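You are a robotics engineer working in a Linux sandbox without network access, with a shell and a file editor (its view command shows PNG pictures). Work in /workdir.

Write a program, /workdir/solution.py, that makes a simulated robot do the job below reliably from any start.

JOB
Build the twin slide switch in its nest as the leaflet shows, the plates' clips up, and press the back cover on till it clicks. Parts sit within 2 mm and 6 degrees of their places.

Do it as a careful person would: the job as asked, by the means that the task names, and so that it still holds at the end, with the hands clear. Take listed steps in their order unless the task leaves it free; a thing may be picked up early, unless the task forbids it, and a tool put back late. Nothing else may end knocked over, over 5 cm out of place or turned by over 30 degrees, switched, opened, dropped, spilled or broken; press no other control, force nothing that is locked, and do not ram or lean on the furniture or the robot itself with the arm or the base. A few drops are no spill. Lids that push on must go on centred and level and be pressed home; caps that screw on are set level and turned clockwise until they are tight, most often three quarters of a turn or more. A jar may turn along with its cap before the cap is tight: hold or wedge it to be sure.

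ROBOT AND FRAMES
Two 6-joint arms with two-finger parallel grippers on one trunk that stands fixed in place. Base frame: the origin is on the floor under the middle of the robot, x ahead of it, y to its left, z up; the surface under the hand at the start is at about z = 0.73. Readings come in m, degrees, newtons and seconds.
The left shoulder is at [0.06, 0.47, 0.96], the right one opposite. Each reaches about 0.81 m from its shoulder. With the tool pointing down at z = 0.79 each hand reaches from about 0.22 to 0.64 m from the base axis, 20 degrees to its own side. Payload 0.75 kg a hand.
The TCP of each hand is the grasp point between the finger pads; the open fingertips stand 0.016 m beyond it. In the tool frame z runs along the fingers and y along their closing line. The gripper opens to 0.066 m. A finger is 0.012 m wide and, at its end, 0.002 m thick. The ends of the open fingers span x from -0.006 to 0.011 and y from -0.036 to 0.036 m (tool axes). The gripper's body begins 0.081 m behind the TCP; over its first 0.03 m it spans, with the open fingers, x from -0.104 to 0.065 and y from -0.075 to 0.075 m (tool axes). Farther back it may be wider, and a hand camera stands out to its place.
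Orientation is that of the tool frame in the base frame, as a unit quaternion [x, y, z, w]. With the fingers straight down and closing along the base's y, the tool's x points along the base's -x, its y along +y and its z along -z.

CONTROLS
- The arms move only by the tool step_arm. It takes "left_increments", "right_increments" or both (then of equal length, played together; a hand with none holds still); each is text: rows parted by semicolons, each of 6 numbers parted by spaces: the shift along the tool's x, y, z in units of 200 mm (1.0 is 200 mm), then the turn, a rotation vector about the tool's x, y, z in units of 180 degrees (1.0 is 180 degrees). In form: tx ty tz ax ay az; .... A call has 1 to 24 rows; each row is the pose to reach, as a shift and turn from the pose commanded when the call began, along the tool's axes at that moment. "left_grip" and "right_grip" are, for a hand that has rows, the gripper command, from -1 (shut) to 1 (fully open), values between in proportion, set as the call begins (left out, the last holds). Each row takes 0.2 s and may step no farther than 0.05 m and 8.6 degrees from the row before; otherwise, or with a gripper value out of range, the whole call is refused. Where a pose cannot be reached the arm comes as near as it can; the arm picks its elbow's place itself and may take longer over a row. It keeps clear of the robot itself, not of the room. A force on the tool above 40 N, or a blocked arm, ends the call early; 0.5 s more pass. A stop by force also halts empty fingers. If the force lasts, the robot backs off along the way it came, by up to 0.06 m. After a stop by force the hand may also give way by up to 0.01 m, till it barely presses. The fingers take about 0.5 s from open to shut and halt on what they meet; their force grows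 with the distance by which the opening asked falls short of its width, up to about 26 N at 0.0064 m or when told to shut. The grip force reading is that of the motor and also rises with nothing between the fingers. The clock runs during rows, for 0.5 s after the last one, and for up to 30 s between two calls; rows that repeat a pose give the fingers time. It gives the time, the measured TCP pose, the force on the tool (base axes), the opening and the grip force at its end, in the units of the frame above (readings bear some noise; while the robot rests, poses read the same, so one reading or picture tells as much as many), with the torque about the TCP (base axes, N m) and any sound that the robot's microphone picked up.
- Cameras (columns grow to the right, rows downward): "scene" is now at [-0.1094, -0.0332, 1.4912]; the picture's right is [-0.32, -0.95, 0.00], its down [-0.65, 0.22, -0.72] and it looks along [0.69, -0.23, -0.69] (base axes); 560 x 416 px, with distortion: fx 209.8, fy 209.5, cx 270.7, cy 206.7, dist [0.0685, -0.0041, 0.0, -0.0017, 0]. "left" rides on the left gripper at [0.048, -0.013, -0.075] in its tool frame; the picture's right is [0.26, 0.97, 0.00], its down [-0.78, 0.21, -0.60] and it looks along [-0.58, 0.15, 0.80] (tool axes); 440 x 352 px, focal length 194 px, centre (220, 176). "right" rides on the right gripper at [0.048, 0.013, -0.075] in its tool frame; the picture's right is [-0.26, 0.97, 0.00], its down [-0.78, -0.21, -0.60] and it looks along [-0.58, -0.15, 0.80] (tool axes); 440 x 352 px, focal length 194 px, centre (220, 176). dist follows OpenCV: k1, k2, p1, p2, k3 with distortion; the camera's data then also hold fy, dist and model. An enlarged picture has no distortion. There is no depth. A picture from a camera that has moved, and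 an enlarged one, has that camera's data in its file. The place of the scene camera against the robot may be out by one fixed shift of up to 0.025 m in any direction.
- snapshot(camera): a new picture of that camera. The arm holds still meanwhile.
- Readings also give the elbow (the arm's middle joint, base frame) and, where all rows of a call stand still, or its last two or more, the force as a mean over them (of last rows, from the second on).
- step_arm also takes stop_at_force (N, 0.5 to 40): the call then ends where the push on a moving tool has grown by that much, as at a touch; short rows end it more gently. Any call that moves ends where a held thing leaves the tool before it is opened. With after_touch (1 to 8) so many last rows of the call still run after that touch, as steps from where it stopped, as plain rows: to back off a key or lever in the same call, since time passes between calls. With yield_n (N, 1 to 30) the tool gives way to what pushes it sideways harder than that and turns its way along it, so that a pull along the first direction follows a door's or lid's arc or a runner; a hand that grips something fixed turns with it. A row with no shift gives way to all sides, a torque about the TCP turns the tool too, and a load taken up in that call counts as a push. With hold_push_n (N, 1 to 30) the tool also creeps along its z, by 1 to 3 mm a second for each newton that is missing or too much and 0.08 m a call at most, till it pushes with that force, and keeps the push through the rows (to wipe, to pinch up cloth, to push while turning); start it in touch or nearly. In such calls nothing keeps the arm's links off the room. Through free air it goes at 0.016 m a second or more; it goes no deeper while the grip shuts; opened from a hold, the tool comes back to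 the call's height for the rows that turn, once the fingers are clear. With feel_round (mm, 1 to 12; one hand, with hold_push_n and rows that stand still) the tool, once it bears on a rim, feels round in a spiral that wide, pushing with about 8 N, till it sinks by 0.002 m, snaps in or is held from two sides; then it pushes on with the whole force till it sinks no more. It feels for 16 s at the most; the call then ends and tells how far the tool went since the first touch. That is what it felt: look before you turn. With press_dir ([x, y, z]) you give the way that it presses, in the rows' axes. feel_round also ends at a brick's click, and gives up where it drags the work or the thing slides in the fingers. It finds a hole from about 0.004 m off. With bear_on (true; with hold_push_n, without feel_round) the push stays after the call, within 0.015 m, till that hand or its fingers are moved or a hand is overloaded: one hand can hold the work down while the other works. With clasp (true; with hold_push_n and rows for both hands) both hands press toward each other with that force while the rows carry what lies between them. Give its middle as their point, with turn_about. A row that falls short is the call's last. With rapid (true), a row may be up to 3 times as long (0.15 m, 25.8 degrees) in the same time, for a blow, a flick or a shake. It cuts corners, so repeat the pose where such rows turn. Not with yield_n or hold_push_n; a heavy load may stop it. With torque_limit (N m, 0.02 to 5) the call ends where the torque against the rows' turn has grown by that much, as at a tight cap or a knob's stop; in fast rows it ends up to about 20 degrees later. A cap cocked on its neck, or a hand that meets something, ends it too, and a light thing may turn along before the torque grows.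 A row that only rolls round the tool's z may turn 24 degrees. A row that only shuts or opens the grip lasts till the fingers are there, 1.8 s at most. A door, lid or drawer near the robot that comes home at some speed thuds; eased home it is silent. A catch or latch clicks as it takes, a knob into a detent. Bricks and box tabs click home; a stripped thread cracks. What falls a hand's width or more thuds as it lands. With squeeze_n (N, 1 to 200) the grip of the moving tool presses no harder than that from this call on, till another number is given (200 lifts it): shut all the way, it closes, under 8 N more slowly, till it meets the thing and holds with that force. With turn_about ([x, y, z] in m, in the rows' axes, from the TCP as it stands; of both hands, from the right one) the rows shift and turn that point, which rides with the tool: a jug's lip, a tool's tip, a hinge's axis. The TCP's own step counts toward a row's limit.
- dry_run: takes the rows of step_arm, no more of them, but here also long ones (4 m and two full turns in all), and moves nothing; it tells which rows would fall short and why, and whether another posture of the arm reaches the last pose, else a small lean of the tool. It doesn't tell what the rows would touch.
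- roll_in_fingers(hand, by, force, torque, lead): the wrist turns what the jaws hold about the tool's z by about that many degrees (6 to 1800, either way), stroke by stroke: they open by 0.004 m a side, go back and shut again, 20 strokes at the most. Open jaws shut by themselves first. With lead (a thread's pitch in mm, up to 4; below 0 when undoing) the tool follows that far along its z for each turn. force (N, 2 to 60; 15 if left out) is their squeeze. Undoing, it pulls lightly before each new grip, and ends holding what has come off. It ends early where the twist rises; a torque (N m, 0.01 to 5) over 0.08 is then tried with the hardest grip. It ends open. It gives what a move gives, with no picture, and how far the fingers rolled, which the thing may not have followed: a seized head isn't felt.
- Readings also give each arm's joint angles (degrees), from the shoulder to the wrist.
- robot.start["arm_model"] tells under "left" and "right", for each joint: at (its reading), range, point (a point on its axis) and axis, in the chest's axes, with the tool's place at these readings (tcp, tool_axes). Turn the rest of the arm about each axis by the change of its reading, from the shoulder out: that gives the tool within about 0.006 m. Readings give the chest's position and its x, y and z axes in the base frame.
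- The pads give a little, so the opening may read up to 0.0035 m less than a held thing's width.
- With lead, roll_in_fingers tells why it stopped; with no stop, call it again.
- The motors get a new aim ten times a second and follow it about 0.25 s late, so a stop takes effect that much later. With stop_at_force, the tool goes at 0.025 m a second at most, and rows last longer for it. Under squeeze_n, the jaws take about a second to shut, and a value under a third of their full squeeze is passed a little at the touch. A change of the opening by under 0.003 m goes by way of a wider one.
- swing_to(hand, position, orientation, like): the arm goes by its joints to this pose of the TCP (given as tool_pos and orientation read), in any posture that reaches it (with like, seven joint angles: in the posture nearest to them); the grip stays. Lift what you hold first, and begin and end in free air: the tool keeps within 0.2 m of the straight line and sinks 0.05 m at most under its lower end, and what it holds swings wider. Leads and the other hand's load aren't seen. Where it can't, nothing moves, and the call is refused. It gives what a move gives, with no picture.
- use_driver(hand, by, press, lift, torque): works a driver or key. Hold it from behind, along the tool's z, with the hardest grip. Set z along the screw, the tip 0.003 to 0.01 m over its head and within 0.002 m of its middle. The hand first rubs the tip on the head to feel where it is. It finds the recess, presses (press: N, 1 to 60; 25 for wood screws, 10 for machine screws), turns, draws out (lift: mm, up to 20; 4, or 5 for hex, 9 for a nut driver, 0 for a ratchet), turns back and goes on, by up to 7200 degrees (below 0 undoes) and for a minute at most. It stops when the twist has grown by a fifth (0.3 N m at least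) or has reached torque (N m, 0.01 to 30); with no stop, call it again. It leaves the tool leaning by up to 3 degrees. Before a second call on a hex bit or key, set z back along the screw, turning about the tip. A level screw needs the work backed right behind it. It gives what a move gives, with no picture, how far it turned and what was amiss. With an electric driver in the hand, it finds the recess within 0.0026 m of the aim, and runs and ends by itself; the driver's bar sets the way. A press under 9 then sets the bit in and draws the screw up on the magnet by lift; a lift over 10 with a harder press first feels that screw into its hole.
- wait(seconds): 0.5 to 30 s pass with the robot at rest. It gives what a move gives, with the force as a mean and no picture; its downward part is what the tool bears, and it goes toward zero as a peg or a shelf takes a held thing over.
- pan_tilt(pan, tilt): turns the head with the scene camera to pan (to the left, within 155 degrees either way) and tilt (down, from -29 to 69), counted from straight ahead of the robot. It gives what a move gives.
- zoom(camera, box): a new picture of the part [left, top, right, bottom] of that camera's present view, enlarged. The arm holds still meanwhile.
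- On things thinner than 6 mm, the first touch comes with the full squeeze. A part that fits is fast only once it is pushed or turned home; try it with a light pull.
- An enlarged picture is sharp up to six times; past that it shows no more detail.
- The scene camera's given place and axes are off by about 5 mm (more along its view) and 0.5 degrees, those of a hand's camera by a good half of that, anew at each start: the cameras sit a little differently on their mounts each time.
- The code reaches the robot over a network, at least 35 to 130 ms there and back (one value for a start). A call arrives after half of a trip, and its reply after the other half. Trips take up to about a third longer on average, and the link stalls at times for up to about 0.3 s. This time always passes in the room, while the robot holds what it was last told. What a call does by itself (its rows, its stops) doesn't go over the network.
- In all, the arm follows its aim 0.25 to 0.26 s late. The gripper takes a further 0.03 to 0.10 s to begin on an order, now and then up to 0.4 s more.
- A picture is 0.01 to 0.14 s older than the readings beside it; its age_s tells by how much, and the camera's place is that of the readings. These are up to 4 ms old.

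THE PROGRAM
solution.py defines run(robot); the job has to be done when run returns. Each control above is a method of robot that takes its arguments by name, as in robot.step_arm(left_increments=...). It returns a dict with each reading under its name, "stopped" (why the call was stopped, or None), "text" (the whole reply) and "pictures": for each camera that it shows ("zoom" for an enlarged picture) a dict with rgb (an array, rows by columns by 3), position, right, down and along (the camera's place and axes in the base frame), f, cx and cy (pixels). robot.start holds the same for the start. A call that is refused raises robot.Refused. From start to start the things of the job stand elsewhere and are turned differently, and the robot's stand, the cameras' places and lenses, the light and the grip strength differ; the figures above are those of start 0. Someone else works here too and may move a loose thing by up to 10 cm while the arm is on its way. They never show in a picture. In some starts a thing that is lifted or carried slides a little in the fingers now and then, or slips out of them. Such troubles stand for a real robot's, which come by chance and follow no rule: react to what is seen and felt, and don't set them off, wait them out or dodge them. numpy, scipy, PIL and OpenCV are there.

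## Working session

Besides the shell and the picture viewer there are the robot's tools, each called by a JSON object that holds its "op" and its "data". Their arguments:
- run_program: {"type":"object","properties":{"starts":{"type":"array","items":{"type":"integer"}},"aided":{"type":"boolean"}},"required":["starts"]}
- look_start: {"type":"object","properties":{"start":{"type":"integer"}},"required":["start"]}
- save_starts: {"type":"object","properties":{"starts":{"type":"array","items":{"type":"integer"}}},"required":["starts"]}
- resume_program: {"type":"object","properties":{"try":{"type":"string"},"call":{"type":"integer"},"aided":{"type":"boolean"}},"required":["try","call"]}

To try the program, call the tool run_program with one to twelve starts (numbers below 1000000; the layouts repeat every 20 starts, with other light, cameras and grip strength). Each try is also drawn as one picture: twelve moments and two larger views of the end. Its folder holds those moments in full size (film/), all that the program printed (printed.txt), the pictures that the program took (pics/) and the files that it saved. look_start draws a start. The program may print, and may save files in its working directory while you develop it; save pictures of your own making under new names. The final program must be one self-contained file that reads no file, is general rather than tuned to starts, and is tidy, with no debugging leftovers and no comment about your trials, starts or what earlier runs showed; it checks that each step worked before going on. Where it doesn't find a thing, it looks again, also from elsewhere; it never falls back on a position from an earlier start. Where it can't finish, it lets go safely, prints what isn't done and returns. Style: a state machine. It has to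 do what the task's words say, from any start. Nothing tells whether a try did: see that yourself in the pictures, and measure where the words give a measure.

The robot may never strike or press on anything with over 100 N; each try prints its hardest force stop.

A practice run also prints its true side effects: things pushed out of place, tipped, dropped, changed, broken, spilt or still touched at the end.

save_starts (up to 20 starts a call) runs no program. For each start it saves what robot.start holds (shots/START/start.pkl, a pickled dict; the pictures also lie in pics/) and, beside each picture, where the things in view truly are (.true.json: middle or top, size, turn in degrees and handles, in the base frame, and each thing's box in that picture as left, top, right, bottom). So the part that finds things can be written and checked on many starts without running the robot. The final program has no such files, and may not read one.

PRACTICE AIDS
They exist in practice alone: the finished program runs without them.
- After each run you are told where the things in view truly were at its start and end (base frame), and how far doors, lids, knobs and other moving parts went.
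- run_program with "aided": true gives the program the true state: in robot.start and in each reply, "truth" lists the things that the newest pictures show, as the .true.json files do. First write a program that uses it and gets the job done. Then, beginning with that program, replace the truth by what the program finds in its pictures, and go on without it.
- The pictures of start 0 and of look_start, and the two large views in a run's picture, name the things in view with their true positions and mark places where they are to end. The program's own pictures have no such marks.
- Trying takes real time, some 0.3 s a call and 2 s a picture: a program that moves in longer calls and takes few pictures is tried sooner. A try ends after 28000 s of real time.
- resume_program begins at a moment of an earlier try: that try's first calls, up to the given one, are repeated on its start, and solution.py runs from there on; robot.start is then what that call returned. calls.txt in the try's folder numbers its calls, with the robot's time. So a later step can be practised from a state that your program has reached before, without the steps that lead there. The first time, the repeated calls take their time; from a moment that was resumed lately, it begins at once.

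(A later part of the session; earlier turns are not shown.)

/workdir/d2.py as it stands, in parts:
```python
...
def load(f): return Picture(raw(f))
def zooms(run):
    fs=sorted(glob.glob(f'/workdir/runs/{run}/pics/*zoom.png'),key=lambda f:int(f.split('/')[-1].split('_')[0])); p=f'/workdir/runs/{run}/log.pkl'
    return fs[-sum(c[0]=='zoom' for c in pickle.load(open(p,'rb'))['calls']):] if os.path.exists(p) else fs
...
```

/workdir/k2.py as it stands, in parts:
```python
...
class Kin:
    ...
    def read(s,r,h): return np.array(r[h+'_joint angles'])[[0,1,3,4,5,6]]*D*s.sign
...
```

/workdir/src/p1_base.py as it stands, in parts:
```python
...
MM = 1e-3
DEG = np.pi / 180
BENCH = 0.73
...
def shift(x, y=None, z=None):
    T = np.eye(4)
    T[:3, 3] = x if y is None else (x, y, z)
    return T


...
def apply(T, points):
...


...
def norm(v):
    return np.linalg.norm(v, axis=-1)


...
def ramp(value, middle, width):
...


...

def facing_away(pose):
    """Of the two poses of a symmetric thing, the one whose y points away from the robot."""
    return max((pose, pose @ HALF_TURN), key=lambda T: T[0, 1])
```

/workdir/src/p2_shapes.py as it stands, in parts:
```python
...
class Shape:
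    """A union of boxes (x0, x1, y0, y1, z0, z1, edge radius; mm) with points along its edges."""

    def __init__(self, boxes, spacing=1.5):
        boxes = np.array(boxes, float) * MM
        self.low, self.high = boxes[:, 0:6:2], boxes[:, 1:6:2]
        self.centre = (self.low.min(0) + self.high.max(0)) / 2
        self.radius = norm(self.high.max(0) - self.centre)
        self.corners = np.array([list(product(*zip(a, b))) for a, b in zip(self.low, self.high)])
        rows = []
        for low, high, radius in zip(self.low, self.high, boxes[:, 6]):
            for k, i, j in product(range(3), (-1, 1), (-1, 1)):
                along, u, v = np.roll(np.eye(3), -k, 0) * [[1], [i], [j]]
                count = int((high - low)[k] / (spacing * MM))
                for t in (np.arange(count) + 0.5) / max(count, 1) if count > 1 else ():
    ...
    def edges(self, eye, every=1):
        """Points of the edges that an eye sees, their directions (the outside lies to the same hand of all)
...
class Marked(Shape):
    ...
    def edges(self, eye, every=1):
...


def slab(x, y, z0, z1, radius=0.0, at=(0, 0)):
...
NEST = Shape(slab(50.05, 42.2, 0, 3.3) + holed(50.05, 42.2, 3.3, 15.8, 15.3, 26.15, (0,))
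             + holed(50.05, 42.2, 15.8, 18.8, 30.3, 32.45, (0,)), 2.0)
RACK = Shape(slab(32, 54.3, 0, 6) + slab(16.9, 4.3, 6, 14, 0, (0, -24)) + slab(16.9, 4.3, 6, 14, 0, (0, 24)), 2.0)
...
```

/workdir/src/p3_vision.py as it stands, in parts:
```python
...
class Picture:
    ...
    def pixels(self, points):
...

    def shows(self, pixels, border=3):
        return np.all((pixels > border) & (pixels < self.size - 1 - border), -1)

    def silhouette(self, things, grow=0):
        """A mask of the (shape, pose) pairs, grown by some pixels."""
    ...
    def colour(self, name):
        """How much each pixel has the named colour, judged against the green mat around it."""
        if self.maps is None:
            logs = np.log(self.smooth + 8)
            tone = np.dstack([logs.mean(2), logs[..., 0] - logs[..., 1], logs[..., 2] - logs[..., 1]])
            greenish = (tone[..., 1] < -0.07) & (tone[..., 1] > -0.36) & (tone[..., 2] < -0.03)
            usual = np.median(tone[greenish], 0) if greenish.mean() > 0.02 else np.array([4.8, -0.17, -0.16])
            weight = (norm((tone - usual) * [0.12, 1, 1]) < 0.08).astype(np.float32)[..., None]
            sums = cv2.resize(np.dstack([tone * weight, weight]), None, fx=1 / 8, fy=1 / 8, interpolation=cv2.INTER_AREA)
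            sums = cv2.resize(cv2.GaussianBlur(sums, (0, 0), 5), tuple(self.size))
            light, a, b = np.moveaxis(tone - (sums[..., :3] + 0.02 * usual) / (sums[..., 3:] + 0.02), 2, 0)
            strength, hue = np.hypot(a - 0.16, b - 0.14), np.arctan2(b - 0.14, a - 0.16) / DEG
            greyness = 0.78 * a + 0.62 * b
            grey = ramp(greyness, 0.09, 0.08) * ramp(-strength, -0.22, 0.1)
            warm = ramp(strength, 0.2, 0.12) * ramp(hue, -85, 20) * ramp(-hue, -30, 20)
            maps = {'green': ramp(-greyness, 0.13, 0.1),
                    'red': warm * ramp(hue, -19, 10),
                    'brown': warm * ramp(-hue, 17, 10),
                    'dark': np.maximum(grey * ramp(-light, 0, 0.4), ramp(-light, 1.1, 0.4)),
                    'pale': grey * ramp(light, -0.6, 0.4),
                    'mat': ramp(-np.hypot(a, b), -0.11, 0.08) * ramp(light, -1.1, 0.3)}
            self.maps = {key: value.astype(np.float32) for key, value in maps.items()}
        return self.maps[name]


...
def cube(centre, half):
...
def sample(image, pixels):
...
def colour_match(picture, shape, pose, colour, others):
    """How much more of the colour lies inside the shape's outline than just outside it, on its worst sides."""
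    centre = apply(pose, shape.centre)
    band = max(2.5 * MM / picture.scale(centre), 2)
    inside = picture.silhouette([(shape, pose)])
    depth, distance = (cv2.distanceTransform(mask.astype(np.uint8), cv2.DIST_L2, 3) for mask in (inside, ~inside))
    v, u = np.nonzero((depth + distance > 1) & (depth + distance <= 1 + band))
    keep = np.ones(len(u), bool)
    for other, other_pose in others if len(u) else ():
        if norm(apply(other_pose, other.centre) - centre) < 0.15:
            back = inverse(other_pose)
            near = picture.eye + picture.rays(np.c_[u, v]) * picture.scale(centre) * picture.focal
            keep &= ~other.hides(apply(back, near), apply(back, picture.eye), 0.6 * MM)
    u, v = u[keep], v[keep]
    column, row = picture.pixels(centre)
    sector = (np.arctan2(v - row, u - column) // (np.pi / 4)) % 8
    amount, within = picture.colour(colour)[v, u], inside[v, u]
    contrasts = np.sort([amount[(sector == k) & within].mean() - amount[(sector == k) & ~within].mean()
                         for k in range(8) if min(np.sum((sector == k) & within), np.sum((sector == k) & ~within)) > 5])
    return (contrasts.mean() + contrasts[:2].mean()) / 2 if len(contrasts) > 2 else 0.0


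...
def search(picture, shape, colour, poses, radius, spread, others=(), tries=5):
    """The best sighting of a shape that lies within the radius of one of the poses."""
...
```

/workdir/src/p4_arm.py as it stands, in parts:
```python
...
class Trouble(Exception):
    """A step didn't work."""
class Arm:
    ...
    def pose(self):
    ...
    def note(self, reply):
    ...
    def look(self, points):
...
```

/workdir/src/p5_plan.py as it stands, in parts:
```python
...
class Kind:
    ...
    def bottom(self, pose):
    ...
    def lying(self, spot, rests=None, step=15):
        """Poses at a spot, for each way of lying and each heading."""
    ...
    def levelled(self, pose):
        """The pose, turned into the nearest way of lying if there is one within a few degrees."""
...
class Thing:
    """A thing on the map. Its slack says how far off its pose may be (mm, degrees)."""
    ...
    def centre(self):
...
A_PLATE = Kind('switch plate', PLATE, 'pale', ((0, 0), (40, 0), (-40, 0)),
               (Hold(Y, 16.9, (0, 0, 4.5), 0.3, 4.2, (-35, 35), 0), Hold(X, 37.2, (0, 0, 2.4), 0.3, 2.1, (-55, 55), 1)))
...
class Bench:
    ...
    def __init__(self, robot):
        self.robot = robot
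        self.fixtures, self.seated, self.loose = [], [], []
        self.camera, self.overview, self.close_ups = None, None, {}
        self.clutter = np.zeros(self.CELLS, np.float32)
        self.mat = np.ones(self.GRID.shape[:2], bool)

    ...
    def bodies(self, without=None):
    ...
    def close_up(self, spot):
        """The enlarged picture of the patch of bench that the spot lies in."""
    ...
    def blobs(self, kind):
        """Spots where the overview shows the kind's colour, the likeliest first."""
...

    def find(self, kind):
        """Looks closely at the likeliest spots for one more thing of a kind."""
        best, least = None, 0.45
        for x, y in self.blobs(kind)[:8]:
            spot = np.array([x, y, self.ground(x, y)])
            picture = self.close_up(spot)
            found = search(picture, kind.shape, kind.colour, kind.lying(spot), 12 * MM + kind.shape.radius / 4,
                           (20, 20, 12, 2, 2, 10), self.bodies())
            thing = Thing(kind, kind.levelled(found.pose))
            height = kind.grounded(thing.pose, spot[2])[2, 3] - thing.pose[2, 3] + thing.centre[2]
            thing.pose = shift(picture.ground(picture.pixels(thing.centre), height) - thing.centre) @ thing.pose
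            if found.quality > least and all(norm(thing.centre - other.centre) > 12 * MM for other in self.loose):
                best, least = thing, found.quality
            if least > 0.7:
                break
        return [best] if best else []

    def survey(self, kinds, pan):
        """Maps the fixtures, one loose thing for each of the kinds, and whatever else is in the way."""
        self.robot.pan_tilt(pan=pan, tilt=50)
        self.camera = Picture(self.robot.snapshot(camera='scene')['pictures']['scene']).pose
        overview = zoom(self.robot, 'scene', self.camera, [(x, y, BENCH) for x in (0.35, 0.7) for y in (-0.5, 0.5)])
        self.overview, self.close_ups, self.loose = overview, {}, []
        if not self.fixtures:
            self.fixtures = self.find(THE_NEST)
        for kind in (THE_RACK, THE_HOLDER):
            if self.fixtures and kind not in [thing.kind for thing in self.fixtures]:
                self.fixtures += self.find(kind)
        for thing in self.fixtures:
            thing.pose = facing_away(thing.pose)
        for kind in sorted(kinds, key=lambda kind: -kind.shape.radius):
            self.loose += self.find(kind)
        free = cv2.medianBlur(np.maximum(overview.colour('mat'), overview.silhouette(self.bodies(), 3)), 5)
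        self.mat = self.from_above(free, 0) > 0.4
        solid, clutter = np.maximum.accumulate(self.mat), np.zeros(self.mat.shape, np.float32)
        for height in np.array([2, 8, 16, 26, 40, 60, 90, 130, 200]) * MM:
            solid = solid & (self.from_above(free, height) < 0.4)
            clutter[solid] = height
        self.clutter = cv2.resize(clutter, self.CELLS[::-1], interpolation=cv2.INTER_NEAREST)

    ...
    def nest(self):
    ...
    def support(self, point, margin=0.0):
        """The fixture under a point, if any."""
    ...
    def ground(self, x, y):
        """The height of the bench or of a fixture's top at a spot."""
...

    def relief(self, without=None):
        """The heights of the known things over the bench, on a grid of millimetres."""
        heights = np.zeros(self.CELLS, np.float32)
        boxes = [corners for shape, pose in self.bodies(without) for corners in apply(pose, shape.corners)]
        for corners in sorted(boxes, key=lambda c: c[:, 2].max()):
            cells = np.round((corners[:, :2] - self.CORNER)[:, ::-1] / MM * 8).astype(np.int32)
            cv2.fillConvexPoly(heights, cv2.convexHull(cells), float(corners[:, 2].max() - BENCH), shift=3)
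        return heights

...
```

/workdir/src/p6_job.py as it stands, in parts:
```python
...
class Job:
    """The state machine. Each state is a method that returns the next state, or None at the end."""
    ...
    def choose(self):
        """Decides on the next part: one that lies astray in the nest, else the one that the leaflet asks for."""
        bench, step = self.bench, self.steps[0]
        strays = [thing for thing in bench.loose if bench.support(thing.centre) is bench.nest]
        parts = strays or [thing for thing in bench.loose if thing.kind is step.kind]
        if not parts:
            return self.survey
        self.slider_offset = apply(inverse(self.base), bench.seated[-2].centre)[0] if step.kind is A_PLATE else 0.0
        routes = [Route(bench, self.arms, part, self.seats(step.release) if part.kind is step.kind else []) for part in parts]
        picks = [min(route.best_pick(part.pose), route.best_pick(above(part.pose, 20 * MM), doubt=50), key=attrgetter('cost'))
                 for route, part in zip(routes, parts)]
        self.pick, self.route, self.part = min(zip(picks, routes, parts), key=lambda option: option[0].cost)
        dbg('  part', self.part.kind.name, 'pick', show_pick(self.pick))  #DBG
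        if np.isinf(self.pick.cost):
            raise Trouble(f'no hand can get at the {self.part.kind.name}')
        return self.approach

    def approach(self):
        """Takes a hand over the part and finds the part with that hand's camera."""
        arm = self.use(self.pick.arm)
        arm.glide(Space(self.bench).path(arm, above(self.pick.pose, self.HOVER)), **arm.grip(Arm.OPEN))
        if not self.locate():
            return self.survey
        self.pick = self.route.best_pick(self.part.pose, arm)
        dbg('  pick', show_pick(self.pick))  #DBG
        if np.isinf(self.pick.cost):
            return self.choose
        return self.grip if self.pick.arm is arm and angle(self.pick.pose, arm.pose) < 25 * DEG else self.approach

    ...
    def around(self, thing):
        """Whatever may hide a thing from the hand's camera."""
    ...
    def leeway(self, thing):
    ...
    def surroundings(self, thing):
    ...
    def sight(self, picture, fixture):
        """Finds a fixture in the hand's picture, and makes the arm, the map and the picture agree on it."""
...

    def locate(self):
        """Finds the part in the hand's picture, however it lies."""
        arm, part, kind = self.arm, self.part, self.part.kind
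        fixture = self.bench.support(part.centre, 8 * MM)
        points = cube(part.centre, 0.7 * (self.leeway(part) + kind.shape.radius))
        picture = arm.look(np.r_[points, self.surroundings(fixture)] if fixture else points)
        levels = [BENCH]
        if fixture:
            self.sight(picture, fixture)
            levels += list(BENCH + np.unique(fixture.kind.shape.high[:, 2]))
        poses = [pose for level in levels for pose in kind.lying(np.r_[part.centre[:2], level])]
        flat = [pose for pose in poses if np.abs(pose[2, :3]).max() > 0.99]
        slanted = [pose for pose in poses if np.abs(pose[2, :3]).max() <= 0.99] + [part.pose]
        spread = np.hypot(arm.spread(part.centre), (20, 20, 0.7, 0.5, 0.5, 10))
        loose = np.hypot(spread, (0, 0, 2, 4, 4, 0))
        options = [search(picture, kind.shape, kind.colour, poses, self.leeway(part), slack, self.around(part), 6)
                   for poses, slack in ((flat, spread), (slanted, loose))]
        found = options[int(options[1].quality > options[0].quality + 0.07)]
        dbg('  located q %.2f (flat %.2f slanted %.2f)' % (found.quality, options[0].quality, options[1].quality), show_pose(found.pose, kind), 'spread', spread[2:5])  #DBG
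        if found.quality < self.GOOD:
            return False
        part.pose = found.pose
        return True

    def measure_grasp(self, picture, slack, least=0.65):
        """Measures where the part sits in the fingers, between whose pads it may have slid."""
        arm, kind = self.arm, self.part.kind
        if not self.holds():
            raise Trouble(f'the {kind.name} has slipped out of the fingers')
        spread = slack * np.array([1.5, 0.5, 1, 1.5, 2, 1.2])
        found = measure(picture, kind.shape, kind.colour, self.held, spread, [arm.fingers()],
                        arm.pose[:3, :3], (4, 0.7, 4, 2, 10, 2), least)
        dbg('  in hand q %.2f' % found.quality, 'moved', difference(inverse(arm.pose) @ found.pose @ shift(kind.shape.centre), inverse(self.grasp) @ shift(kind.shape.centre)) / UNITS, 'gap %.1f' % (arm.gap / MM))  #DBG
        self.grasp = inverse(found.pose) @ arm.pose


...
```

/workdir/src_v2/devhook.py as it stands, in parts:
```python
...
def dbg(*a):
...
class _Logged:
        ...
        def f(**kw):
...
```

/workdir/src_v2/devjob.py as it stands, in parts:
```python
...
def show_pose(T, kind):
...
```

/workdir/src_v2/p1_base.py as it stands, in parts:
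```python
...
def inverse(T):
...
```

View /tmp/m.png

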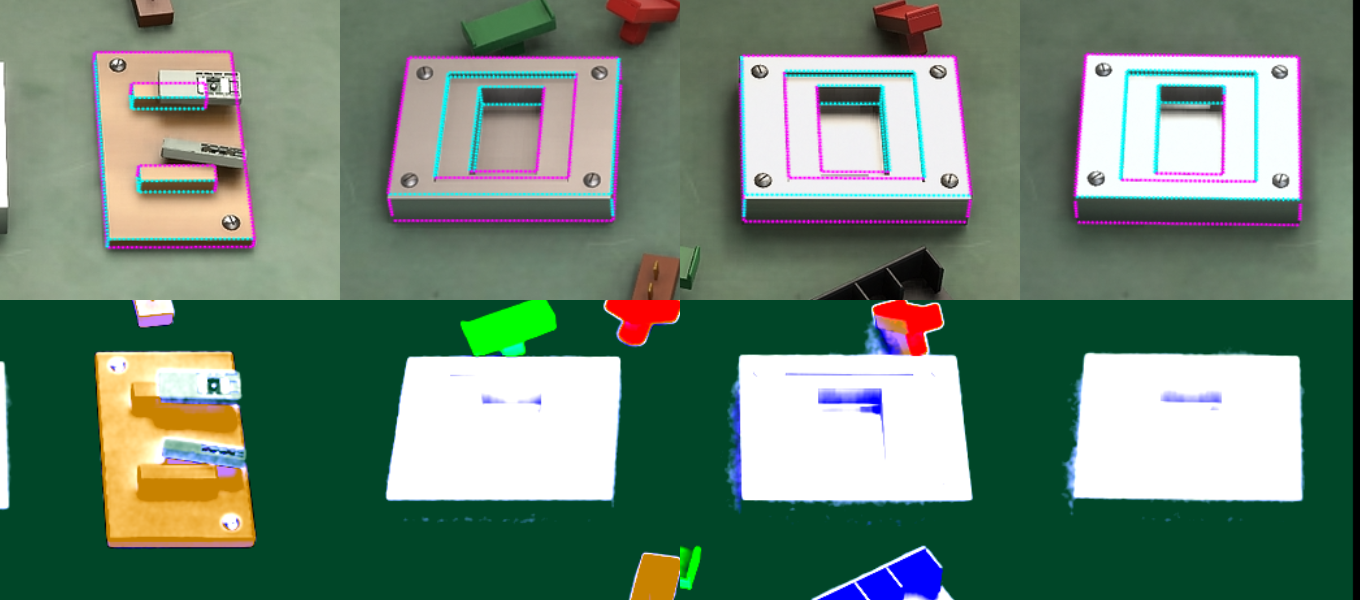

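```bash
cd /workdir && export OMP_NUM_THREADS=1 OPENBLAS_NUM_THREADS=1; python3 - <<'E'
def sub(f,a,b,n=1):
    s=open(f).read(); assert s.count(a)==1,(f,a,s.count(a)); open(f,'w').write(s.replace(a,b))
p2,p3,p5,p6=['src/'+n for n in('p2_shapes.py','p3_vision.py','p5_plan.py','p6_job.py')]
sub(p2,'''    """A union of boxes (x0, x1, y0, y1, z0, z1, edge radius; mm) with points along its edges."""

    def __init__(self, boxes, spacing=1.5):
        boxes = np.array(boxes, float) * MM
''','''    """A union of boxes (x0, x1, y0, y1, z0, z1, edge radius; mm) with points along its edges.
    Its face is the part of it that shows its colour."""

    def __init__(self, boxes, spacing=1.5, face=None):
        boxes, self.face = np.array(boxes, float) * MM, face or self
''')
sub(p2,"30.3, 32.45, (0,)), 2.0)","30.3, 32.45, (0,)), 2.0, Shape(slab(50.05, 42.2, 18.7, 18.8), 20))")
sub(p3,'''    inside = picture.silhouette([(shape, pose)])
    depth, distance = (cv2.distanceTransform(mask.astype(np.uint8), cv2.DIST_L2, 3) for mask in (inside, ~inside))
''','''    inside, outside = picture.silhouette([(shape.face, pose)]), ~picture.silhouette([(shape, pose)])
    depth, distance = (cv2.distanceTransform(mask.astype(np.uint8), cv2.DIST_L2, 3) for mask in (inside, outside))
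''')
s=open(p5).read(); a=s.index('    def find(self'); b=s.index('    def survey')
s=s[:a]+'''    def find(self, kind):
        """Looks closely at the likeliest spots for one more thing of a kind."""
        best, least = None, -np.inf
        for x, y in self.blobs(kind)[:8]:
            spot = np.array([x, y, self.ground(x, y)])
            picture = self.close_up(spot)
            found = search(picture, kind.shape, kind.colour, kind.lying(spot), 12 * MM + kind.shape.radius / 4,
                           (20, 20, 12, 2, 2, 10), self.bodies())
            thing = Thing(kind, kind.levelled(found.pose))
            poses = [picture.slide(thing.pose, thing.centre, level - kind.bottom(thing.pose)) for level in self.levels(spot)]
            thing.pose = min(poses, key=lambda pose: self.misfit(kind.shape, pose) - pose[2, 3] / 100)
            score = found.quality - 0.2 * sum(other is kind and norm(thing.centre - place) < 20 * MM for other, place in self.letdowns)
            if found.quality > 0.35 and score > least and all(norm(thing.centre - other.centre) > 12 * MM for other in self.loose):
                best, least = thing, score
            if least > 0.7:
                break
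        return [best] if best else []

'''+s[b:]
open(p5,'w').write(s)
sub(p5,'''        self.fixtures, self.seated, self.loose = [], [], []
''','''        self.fixtures, self.seated, self.loose = [], [], []
        self.letdowns = []  # kinds and places that were mapped but proved of no use
''')
sub(p5,'''    def relief(self''','''    def levels(self, point):
        """The heights at which a thing may lie around a point."""
        fixture = self.support(point, 8 * MM)
        return BENCH + np.unique(np.r_[0, fixture.kind.shape.high[:, 2] if fixture else 0])

    def misfit(self, shape, pose):
        """By how much more than a trifle a loose thing would float or cut into what it lies on."""
        points = apply(pose, shape.point)
        gaps = [points[:, 2] - BENCH]
        for thing in self.fixtures + self.seated:
            other, there = thing.body
            if norm(thing.centre - pose[:3, 3]) < 0.1:
                gaps += [other.distance(apply(inverse(there), points)), shape.distance(apply(inverse(pose) @ there, other.point))]
        gap = np.concatenate(gaps).min()
        return max(gap - 2 * MM, -2 * (gap + MM), 0)

    def relief(self''')
sub(p3,'''    def shows(self''','''    def slide(self, pose, point, rise):
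        """The pose, moved along the line of sight to a point till it has risen by that much."""
        return shift((self.eye - point) * rise / (self.eye - point)[2]) @ pose

    def shows(self''')
s=open(p6).read(); a=s.index('    def locate'); b=s.index('    def measure_grasp')
s=s[:a]+'''    def locate(self):
        """Finds the part in the hand's picture, however it lies."""
        arm, bench, part, kind = self.arm, self.bench, self.part, self.part.kind
        fixture = bench.support(part.centre, 8 * MM)
        points = cube(part.centre, 0.7 * (self.leeway(part) + kind.shape.radius))
        picture = arm.look(np.r_[points, self.surroundings(fixture)] if fixture else points)
        if fixture:
            self.sight(picture, fixture)
        tight = np.hypot(arm.spread(part.centre), (20, 20, 0.7, 0.5, 0.5, 10))
        loose = np.hypot(tight, (0, 0, 2, 4, 4, 0))
        groups = [([part.pose], loose, 0.07)]
        for level in bench.levels(part.centre):
            poses = kind.lying(np.r_[part.centre[:2], level])
            groups += [([pose for pose in poses if lies_flat(pose)], tight, 0),
                       ([pose for pose in poses if not lies_flat(pose)], loose, 0.07)]
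        options = []
        for poses, spread, handicap in (group for group in groups if group[0]):
            found = search(picture, kind.shape, kind.colour, poses, self.leeway(part), spread, self.around(part), 4)
            options.append((found.quality - handicap - min(bench.misfit(kind.shape, found.pose) / (15 * MM), 0.2), found))
        found = max(options, key=lambda option: option[0])[1]
        dbg('  located q %.2f' % found.quality, show_pose(found.pose, kind), 'options', ' '.join('%.2f/%.2f' % (s, f.quality) for s, f in options))  #DBG
        if found.quality > self.GOOD:
            part.pose = found.pose
        return found.quality > self.GOOD

'''+s[b:]
open(p6,'w').write(s)
sub('src/p1_base.py','''def facing_away''','''def lies_flat(pose):
    return np.abs(pose[2, :3]).max() > 0.99


def facing_away''')
sub(p6,'''        if np.isinf(self.pick.cost):
            raise Trouble(f'no hand''','''        if np.isinf(self.pick.cost):
            bench.letdowns.append((self.part.kind, self.part.centre))
            raise Trouble(f'no hand''')
sub(p6,'''        if not self.locate():
            return self.survey
''','''        if not self.locate():
            self.bench.letdowns.append((self.part.kind, self.part.centre))
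            return self.survey
''')
E
(python3 t_sc.py 027_start{0,1,2,3,4,6,14,15} > /tmp/a1 2>&1 & python3 t_sc.py 026_start{9,13,0,1,6} > /tmp/a2 2>&1; wait); cat /tmp/a1 /tmp/a2 | sed -E 's/ +/ /g; s/\| rack q0.[789][^|]*//'
```

```text
027_start0 9s n11 | switch q0.80 c0.98 f0.59 e[-1 -2 0] y-4 t0/0 | switch q0.65 c0.63 f0.59 e[-1 -1 1] y-6 t40/34
027_start1 6s n11 
027_start2 13s n11 | termina q0.81 c0.72 f0.50 e[-3 5 0] y-0 t0/0 | termina q0.67 c0.35 f0.50 e[1 0 0] y-180 t0/0 | switch q0.52 c0.19 f0.42 e[ 50 -34 -2] y-101 t40/0 BAD
027_start3 6s n11 
027_start4 9s n11 
027_start6 9s n11 | nest q0.88 c0.99 f0.65 
027_start14 7s n11 | switch q0.76 c0.85 f0.00 e[-5 0 5] y2 t40/0 BAD
027_start15 8s n11 
026_start9 7s n11 | termina q0.81 c0.69 f0.48 e[-1 1 0] y-0 t0/0 | termina q0.81 c0.70 f0.48 e[ 7 -2 0] y1 t0/0
026_start13 6s n11 | green s q0.47 c0.43 f0.39 e[0 0 1] y-4 t90/77 | switch q0.83 c0.98 f0.00 e[-11 0 13] y1 t40/0 BAD
026_start0 8s n11 | switch q0.73 c0.91 f0.56 e[-4 -1 5] y2 t40/0 BAD | switch q0.66 c0.65 f0.56 e[-1 -1 1] y174 t40/34
026_start1 6s n11 
026_start6 10s n11 | nest q0.88 c0.99 f0.64 
```

```bash
cd /workdir && export OMP_NUM_THREADS=1 OPENBLAS_NUM_THREADS=1; cat > a_.py <<'E'
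from d2 import *
for run in ['027_start%d'%k for k in (2,0,1,3,4,6,14,15)]+['026_start9','026_start13']:
    L=pickle.load(open(f'runs/{run}/log.pkl','rb'))
    Zs=dict(zip([n for n,c in enumerate(L['calls']) if c[0]=='zoom'],zooms(run)))
    o=run
    loc=[n for n,t in L['notes'] if 'low look' in t]
    for r in [max([r for r in L['fits'] if r['shape']=='PLATE' and r['tag']<22],key=lambda r:r['q'])]+[r for r in L['fits'] if r['shape']=='PLATE' and r['tag'] in loc and r['kind']=='measure'][:2]:
        pic=load(Zs[r['tag']]); pic.pose=r['cam']
        logs=np.log(pic.smooth+8); tone=np.dstack([logs.mean(2),logs[...,0]-logs[...,1],logs[...,2]-logs[...,1]])
        g=(tone[...,1]<-0.07)&(tone[...,1]>-0.36)&(tone[...,2]<-0.03); usual=np.median(tone[g],0)
        patch=np.dstack([*np.meshgrid(np.linspace(-15,15,30),np.linspace(-5,5,12)),np.full((12,30),4.8)])*MM
        t=np.median(sample(tone,pic.pixels(apply(r['pose'],patch))).reshape(-1,3),0)-usual
        m=(tone[g]-usual)@[0,.78,.62]
        o+=' | mat %s L%.2f grey %.3f sd %.3f pale %.2f'%(usual[1:],t[0],t[1:]@[.78,.62],1.48*np.median(abs(m)),sample(pic.colour('pale'),pic.pixels(apply(r['pose'],patch))).mean())
    print(o)
E
python3 a_.py | sed -E 's/ +/ /g'
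```

```text
027_start2 | mat [-0.11 -0.16] L0.43 grey 0.132 sd 0.016 pale 0.81 | mat [-0.14 -0.16] L0.02 grey 0.062 sd 0.112 pale 0.00 | mat [-0.16 -0.2 ] L0.30 grey 0.142 sd 0.016 pale 0.85
027_start0 | mat [-0.1 -0.19] L0.30 grey 0.141 sd 0.024 pale 0.92 | mat [-0.13 -0.24] L0.06 grey 0.153 sd 0.018 pale 0.77 | mat [-0.1 -0.21] L0.22 grey 0.136 sd 0.011 pale 0.78
027_start1 | mat [-0.14 -0.16] L0.27 grey 0.151 sd 0.023 pale 0.91 | mat [-0.17 -0.12] L0.12 grey 0.141 sd 0.026 pale 0.87 | mat [-0.12 -0.14] L0.13 grey 0.108 sd 0.025 pale 0.28
027_start3 | mat [-0.18 -0.16] L0.40 grey 0.163 sd 0.022 pale 0.88 | mat [-0.17 -0.14] L0.08 grey 0.136 sd 0.023 pale 0.74 | mat [-0.17 -0.13] L0.12 grey 0.121 sd 0.023 pale 0.72
027_start4 | mat [-0.13 -0.2 ] L0.44 grey 0.151 sd 0.020 pale 0.90 | mat [-0.12 -0.21] L-0.09 grey 0.138 sd 0.022 pale 0.67 | mat [-0.14 -0.24] L0.15 grey 0.164 sd 0.014 pale 0.72
027_start6 | mat [-0.15 -0.15] L0.35 grey 0.148 sd 0.024 pale 0.92 | mat [-0.19 -0.19] L0.35 grey 0.180 sd 0.012 pale 0.95 | mat [-0.15 -0.15] L0.34 grey 0.125 sd 0.020 pale 0.55
027_start14 | mat [-0.23 -0.09] L0.11 grey 0.156 sd 0.026 pale 0.79 | mat [-0.2 -0.11] L0.43 grey 0.178 sd 0.017 pale 0.98 | mat [-0.2 -0.05] L0.23 grey 0.129 sd 0.022 pale 0.80
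027_start15 | mat [-0.15 -0.17] L0.46 grey 0.141 sd 0.020 pale 0.88 | mat [-0.16 -0.19] L0.27 grey 0.180 sd 0.025 pale 0.95 | mat [-0.14 -0.17] L0.28 grey 0.143 sd 0.021 pale 0.86
026_start9 | mat [-0.09 -0.22] L0.41 grey 0.148 sd 0.019 pale 0.91 | mat [-0.13 -0.21] L0.59 grey 0.140 sd 0.048 pale 0.82 | mat [-0.09 -0.23] L0.18 grey 0.128 sd 0.013 pale 0.64
026_start13 | mat [-0.18 -0.15] L0.36 grey 0.147 sd 0.026 pale 0.91 | mat [-0.08 -0.08] L0.17 grey 0.007 sd 0.028 pale 0.00 | mat [-0.17 -0.17] L0.26 grey 0.130 sd 0.020 pale 0.78
```

```bash
cd /workdir && export OMP_NUM_THREADS=1 OPENBLAS_NUM_THREADS=1; python3 - <<'E'
def sub(f,a,b,n=1):
    s=open(f).read(); assert s.count(a)==1,(f,a,s.count(a)); open(f,'w').write(s.replace(a,b))
p2,p3,p5,p6=['src/'+n for n in('p2_shapes.py','p3_vision.py','p5_plan.py','p6_job.py')]
sub(p3,'''            grey = ramp(greyness, 0.09, 0.08) * ramp(-strength, -0.22, 0.1)
''','''            dull = ramp(-strength, -0.22, 0.1)
''')
sub(p3,"np.maximum(grey * ramp(-light, 0, 0.4)","np.maximum(dull * ramp(greyness, 0.09, 0.08) * ramp(-light, 0, 0.4)")
sub(p3,"'pale': grey * ramp(light, -0.6, 0.4)","'pale': dull * ramp(greyness, 0.075, 0.07) * ramp(light, -0.6, 0.4)")
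sub(p5,"if least > 0.7:","if least > 0.78:")
E
(python3 t_sc.py 027_start{0,1,2,3,4,6,14,15} > /tmp/a1 2>&1 & python3 t_sc.py 026_start{9,13,0,1,6} > /tmp/a2 2>&1; wait); cat /tmp/a1 /tmp/a2 | sed -E 's/ +/ /g; s/\| rack q0.[789][^|]*//; s/\| termina q0.[789][^|]*//g'
cat > t_loc.py <<'E'
# replays Job.locate on recorded approach pictures and compares with the truth
from d2 import *
import d2,io,zlib
def thaw(blob):
    u=pickle.Unpickler(io.BytesIO(zlib.decompress(blob))); u.persistent_load=lambda k: eval(k,vars(d2),{'robot':None}); j=u.load(); j.bench.letdowns=[]; return j
def show_pose(*a): return ''
d2.show_pose=show_pose; notes=[]; d2.dbg=lambda *a: notes.append(a)
K=os.environ.get('K','')
for run in sys.argv[1:]:
    L=pickle.load(open(f'runs/{run}/log.pkl','rb')); C=L['calls']
    Zs=dict(zip([n for n,c in enumerate(C) if c[0]=='zoom'],zooms(run))); o=run
    for n,name,blob in L['states']:
        if name!='approach': continue
        J=thaw(blob)
        if K not in J.part.kind.name: continue
        tag=next((k for k in Zs if k>n),None); old=[t for k,t in L['notes'] if k==tag and 'located' in t]
        if not old: continue
        arm=J.arm=J.pick.arm; arm.note(C[tag-1][2])
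        def look(points):
            p=load(Zs[tag]); p.pose=arm.pose@arm.camera; return p
        arm.look=look; t0=time.time(); ok=J.locate(); q=float(notes[-1][0].split()[-1]); T=J.part.pose; c=J.part.centre
        off=np.r_[J.bench.nest.centre[0]-.49,0,0]
        tr=[t for t in C[tag][2].get('truth',[]) if J.part.kind.name.split()[-1] in t['name'] and J.part.kind.name.split()[0] in t['name']]
        o+=' | %d %s q%.2f(%s)'%(tag,J.part.kind.name[:3],q,old[0].split()[2][1:])
        if tr and ok:
            t=min(tr,key=lambda t:norm(t['centre']-c+off)); e=(c-off-t['centre'])/MM; per=360 if J.part.kind is A_PLATE else 180
            o+=' z%+.1f t%.0f/%d y%.0f'%(e[2],np.arccos(min(1,T[2,2]))/DEG,t['tilt'],(np.arctan2(T[1,0],T[0,0])/DEG-t['yaw']+per/2)%per-per/2)+(' xy%s'%e[:2].round() if norm(e[:2])>9 else '')
        if tag>450: break
    print(o,flush=True)
E
(K=plate python3 t_loc.py 027_start{0,1,2,3,4,6} > /tmp/a1 2>&1 & K=plate python3 t_loc.py 027_start{14,15} 026_start{9,13,6} > /tmp/a2 2>&1; wait); cat /tmp/a1 /tmp/a2 | sed 's/ swi//g' | cut -c1-300
```

```text
027_start0 8s n11 | switch q0.80 c0.91 f0.58 e[-1 -1 0] y0 t0/0 | switch q0.72 c0.78 f0.58 e[-1 -1 1] y176 t40/34
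027_start1 7s n11 
027_start2 17s n11 | termina q0.67 c0.35 f0.50 e[1 0 0] y-180 t0/0 | switch q0.63 c0.41 f0.46 e[ 0 -2 0] y1 t0/0 | switch q0.53 c0.18 f0.46 e[ 50 -34 -2] y79 t40/0 BAD
027_start3 6s n11 
027_start4 13s n11 | switch q0.79 c1.00 f0.53 e[ 2 -1 0] y-0 t0/0 | switch q0.75 c1.00 f0.53 e[ 1 -1 0] y0 t0/0
027_start6 9s n11 | nest q0.88 c0.97 f0.65 
027_start14 8s n11 | switch q0.80 c0.81 f0.55 e[ 0 -1 0] y1 t0/0 | switch q0.76 c0.85 f0.55 e[-5 0 5] y2 t40/0 BAD
027_start15 10s n11 
026_start9 17s n11 | nest q0.78 c0.80 f0.54 | switch q0.78 c0.73 f0.50 e[-4 -1 8] y1 t0/0 | switch q0.72 c0.66 f0.50 e[ 4 -1 0] y-1 t0/0
026_start13 7s n11 | green s q0.47 c0.43 f0.39 e[0 0 1] y-4 t90/77 | switch q0.83 c0.98 f0.00 e[-11 0 13] y1 t40/0 BAD
026_start0 12s n11 | switch q0.80 c0.98 f0.55 e[ 0 -2 0] y-4 t0/0 | switch q0.67 c0.87 f0.55 e[ 0 -2 1] y-3 t40/34
026_start1 7s n11 
026_start6 9s n11 | nest q0.88 c0.97 f0.65 
027_start0 | 197 q0.87(.84) z+0.0 t0/0 y-1 xy[-1. 10.] | 201 q0.76(.83) z+0.3 t0/0 y-1 xy[-1. 10.] | 229 q0.87(.82) z+0.6 t0/0 y-2 | 268 q0.80(.80) z+0.4 t38/34 y-1 xy[-1. 11.] | 294 q0.88(.86) z+0.3 t0/0 y-1 xy[-0.  9.]
027_start1 | 166 q0.87(.84) z-0.0 t0/0 y3 | 172 q0.88(.87) z+0.2 t0/0 y3 | 214 q0.89(.91) z-0.9 t40/40 y3 | 241 q0.81(.90) z-0.0 t0/0 y4
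027_start2 | 158 q0.57(.55) z+4.5 t42/0 y1 | 162 q0.80(.75) z+0.2 t0/0 y1 | 166 q0.84(.83) z+0.2 t0/0 y1 | 195 q0.88(.87) z+0.6 t0/0 y1 | 237 q0.18(.27) | 259 q0.18(.32) | 272 q0.19(.32) | 319 q0.19(.30) | 332 q0.19(.33) | 379 q0.19(.29) | 409 q0.19(.33) | 421 q0.19(.29)
027_start3 | 196 q0.87(.85) z-0.1 t0/0 y2 | 221 q0.89(.87) z-0.1 t0/0 y1 | 266 q0.91(.92) z+0.3 t0/0 y1 | 269 q0.92(.92) z+0.2 t0/0 y0
027_start4 | 138 q0.79(.87) z+0.2 t0/0 y-2 | 181 q0.92(.93) z+0.3 t0/0 y-1 | 184 q0.81(.89) z+0.3 t0/0 y-1
027_start6 | 195 q0.91(.93) z-0.6 t43/44 y2 | 223 q0.82(.89) z+0.3 t0/0 y1 | 262 q0.91(.92) z+0.3 t0/0 y2 | 289 q0.79(.85) z+0.1 t0/0 y2
027_start14 | 145 q0.89(.89) z+0.3 t0/0 y-0 | 172 q0.92(.89) z+0.4 t0/0 y0 | 207 q0.92(.91) z+0.1 t0/0 y-0 | 211 q0.89(.88) z+0.1 t0/0 y-0
027_start15 | 207 q0.88(.87) z+0.2 t0/0 y-1 | 236 q0.87(.86) z+0.4 t0/0 y-1 | 275 q0.88(.87) z+0.3 t0/0 y-0 | 278 q0.90(.87) z+0.3 t0/0 y-0 | 301 q0.89(.88) z-0.0 t0/0 y-1
026_start9 | 169 q0.90(.90) z-0.3 t1/0 y4 | 197 q0.76(.79) z+0.0 t0/0 y3 | 238 q0.77(.89) z+0.2 t0/0 y4 | 266 q0.77(.81) z+0.3 t0/0 y4
026_start13 | 216 q0.89(.89) z+0.1 t0/0 y1 | 243 q0.92(.94) z+0.6 t0/0 y2 | 280 q0.87(.87) z+0.2 t0/0 y2 | 307 q0.90(.94) z+0.7 t0/0 y2
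026_start6 | 203 q0.92(.93) z+0.4 t0/0 y2 | 229 q0.82(.88) z+0.0 t0/0 y1 | 267 q0.84(.88) z-0.3 t43/44 y2 | 293 q0.87(.81) z+0.2 t0/0 y1 | 327 q0.79(.81) z+0.7 t0/0 y2
```

```bash
cd /workdir && ls && wc -l src/* && cat build.sh
```

```text
__pycache__
a_.py
an1.py
an10.py
an11.py
an12.py
an13.py
an14.py
an15.py
an16.py
an17.py
an18.py
an19.py
an2.py
an20.py
an21.py
an22.py
an23.py
an24.py
an3.py
an4.py
an5.py
an6.py
an7.py
an8.py
an9.py
big.py
body.py
brief.py
build.sh
cmp.py
crop.py
d2.py
dev.py
dims.py
ev.py
fake.py
fit1.py
fit2.py
k2.py
kin.py
lib0.py
mont.py
notes.py
pics
runs
shots
show.py
slides.py
solution.py
src
src_v1
src_v2
start0
t1.py
t_loc.py
t_nudge.py
t_route.py
t_sc.py
t_survey.py
t_sv.py
tl.py
tr.py
tt.py
vis.py
   57 src/devhook.py
   33 src/devjob.py
   84 src/p1_base.py
  141 src/p2_shapes.py
  265 src/p3_vision.py
  266 src/p4_arm.py
  347 src/p5_plan.py
  461 src/p6_job.py
 1654 total
#!/bin/bash
# ./build.sh final | dev [EXTRA] | test FILE | resume RUN CALL [EXTRA [STATE]]
cd /workdir
case $1 in
 final) cat src/p[1-9]*.py | grep -v '#DBG$' > solution.py;;
 dev) cat src/p[1-9]*.py $2 src/devhook.py src/devjob.py > solution.py;;
 test) cat src/p[1-9]*.py $2 src/devhook.py src/devjob.py > solution.py;;
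 resume) python3 - $2 $3 $5 > /tmp/resume.py <<'P'
import pickle,sys,base64,json
from PIL import Image
L=pickle.load(open(f'runs/{sys.argv[1]}/log.pkl','rb'))
n,name,blob=[s for s in L['states'] if s[0]==int(sys.argv[2])][0]
V=L.get('views')
print('\nRESUME =',repr((sys.argv[3] if len(sys.argv)>3 else name,base64.b64encode(blob).decode(),V)))
print('resuming',name,file=sys.stderr)
P
  cat src/p[1-9]*.py $4 /tmp/resume.py src/devhook.py src/devjob.py > solution.py;;
esac
python3 -m py_compile solution.py && wc solution.py
```

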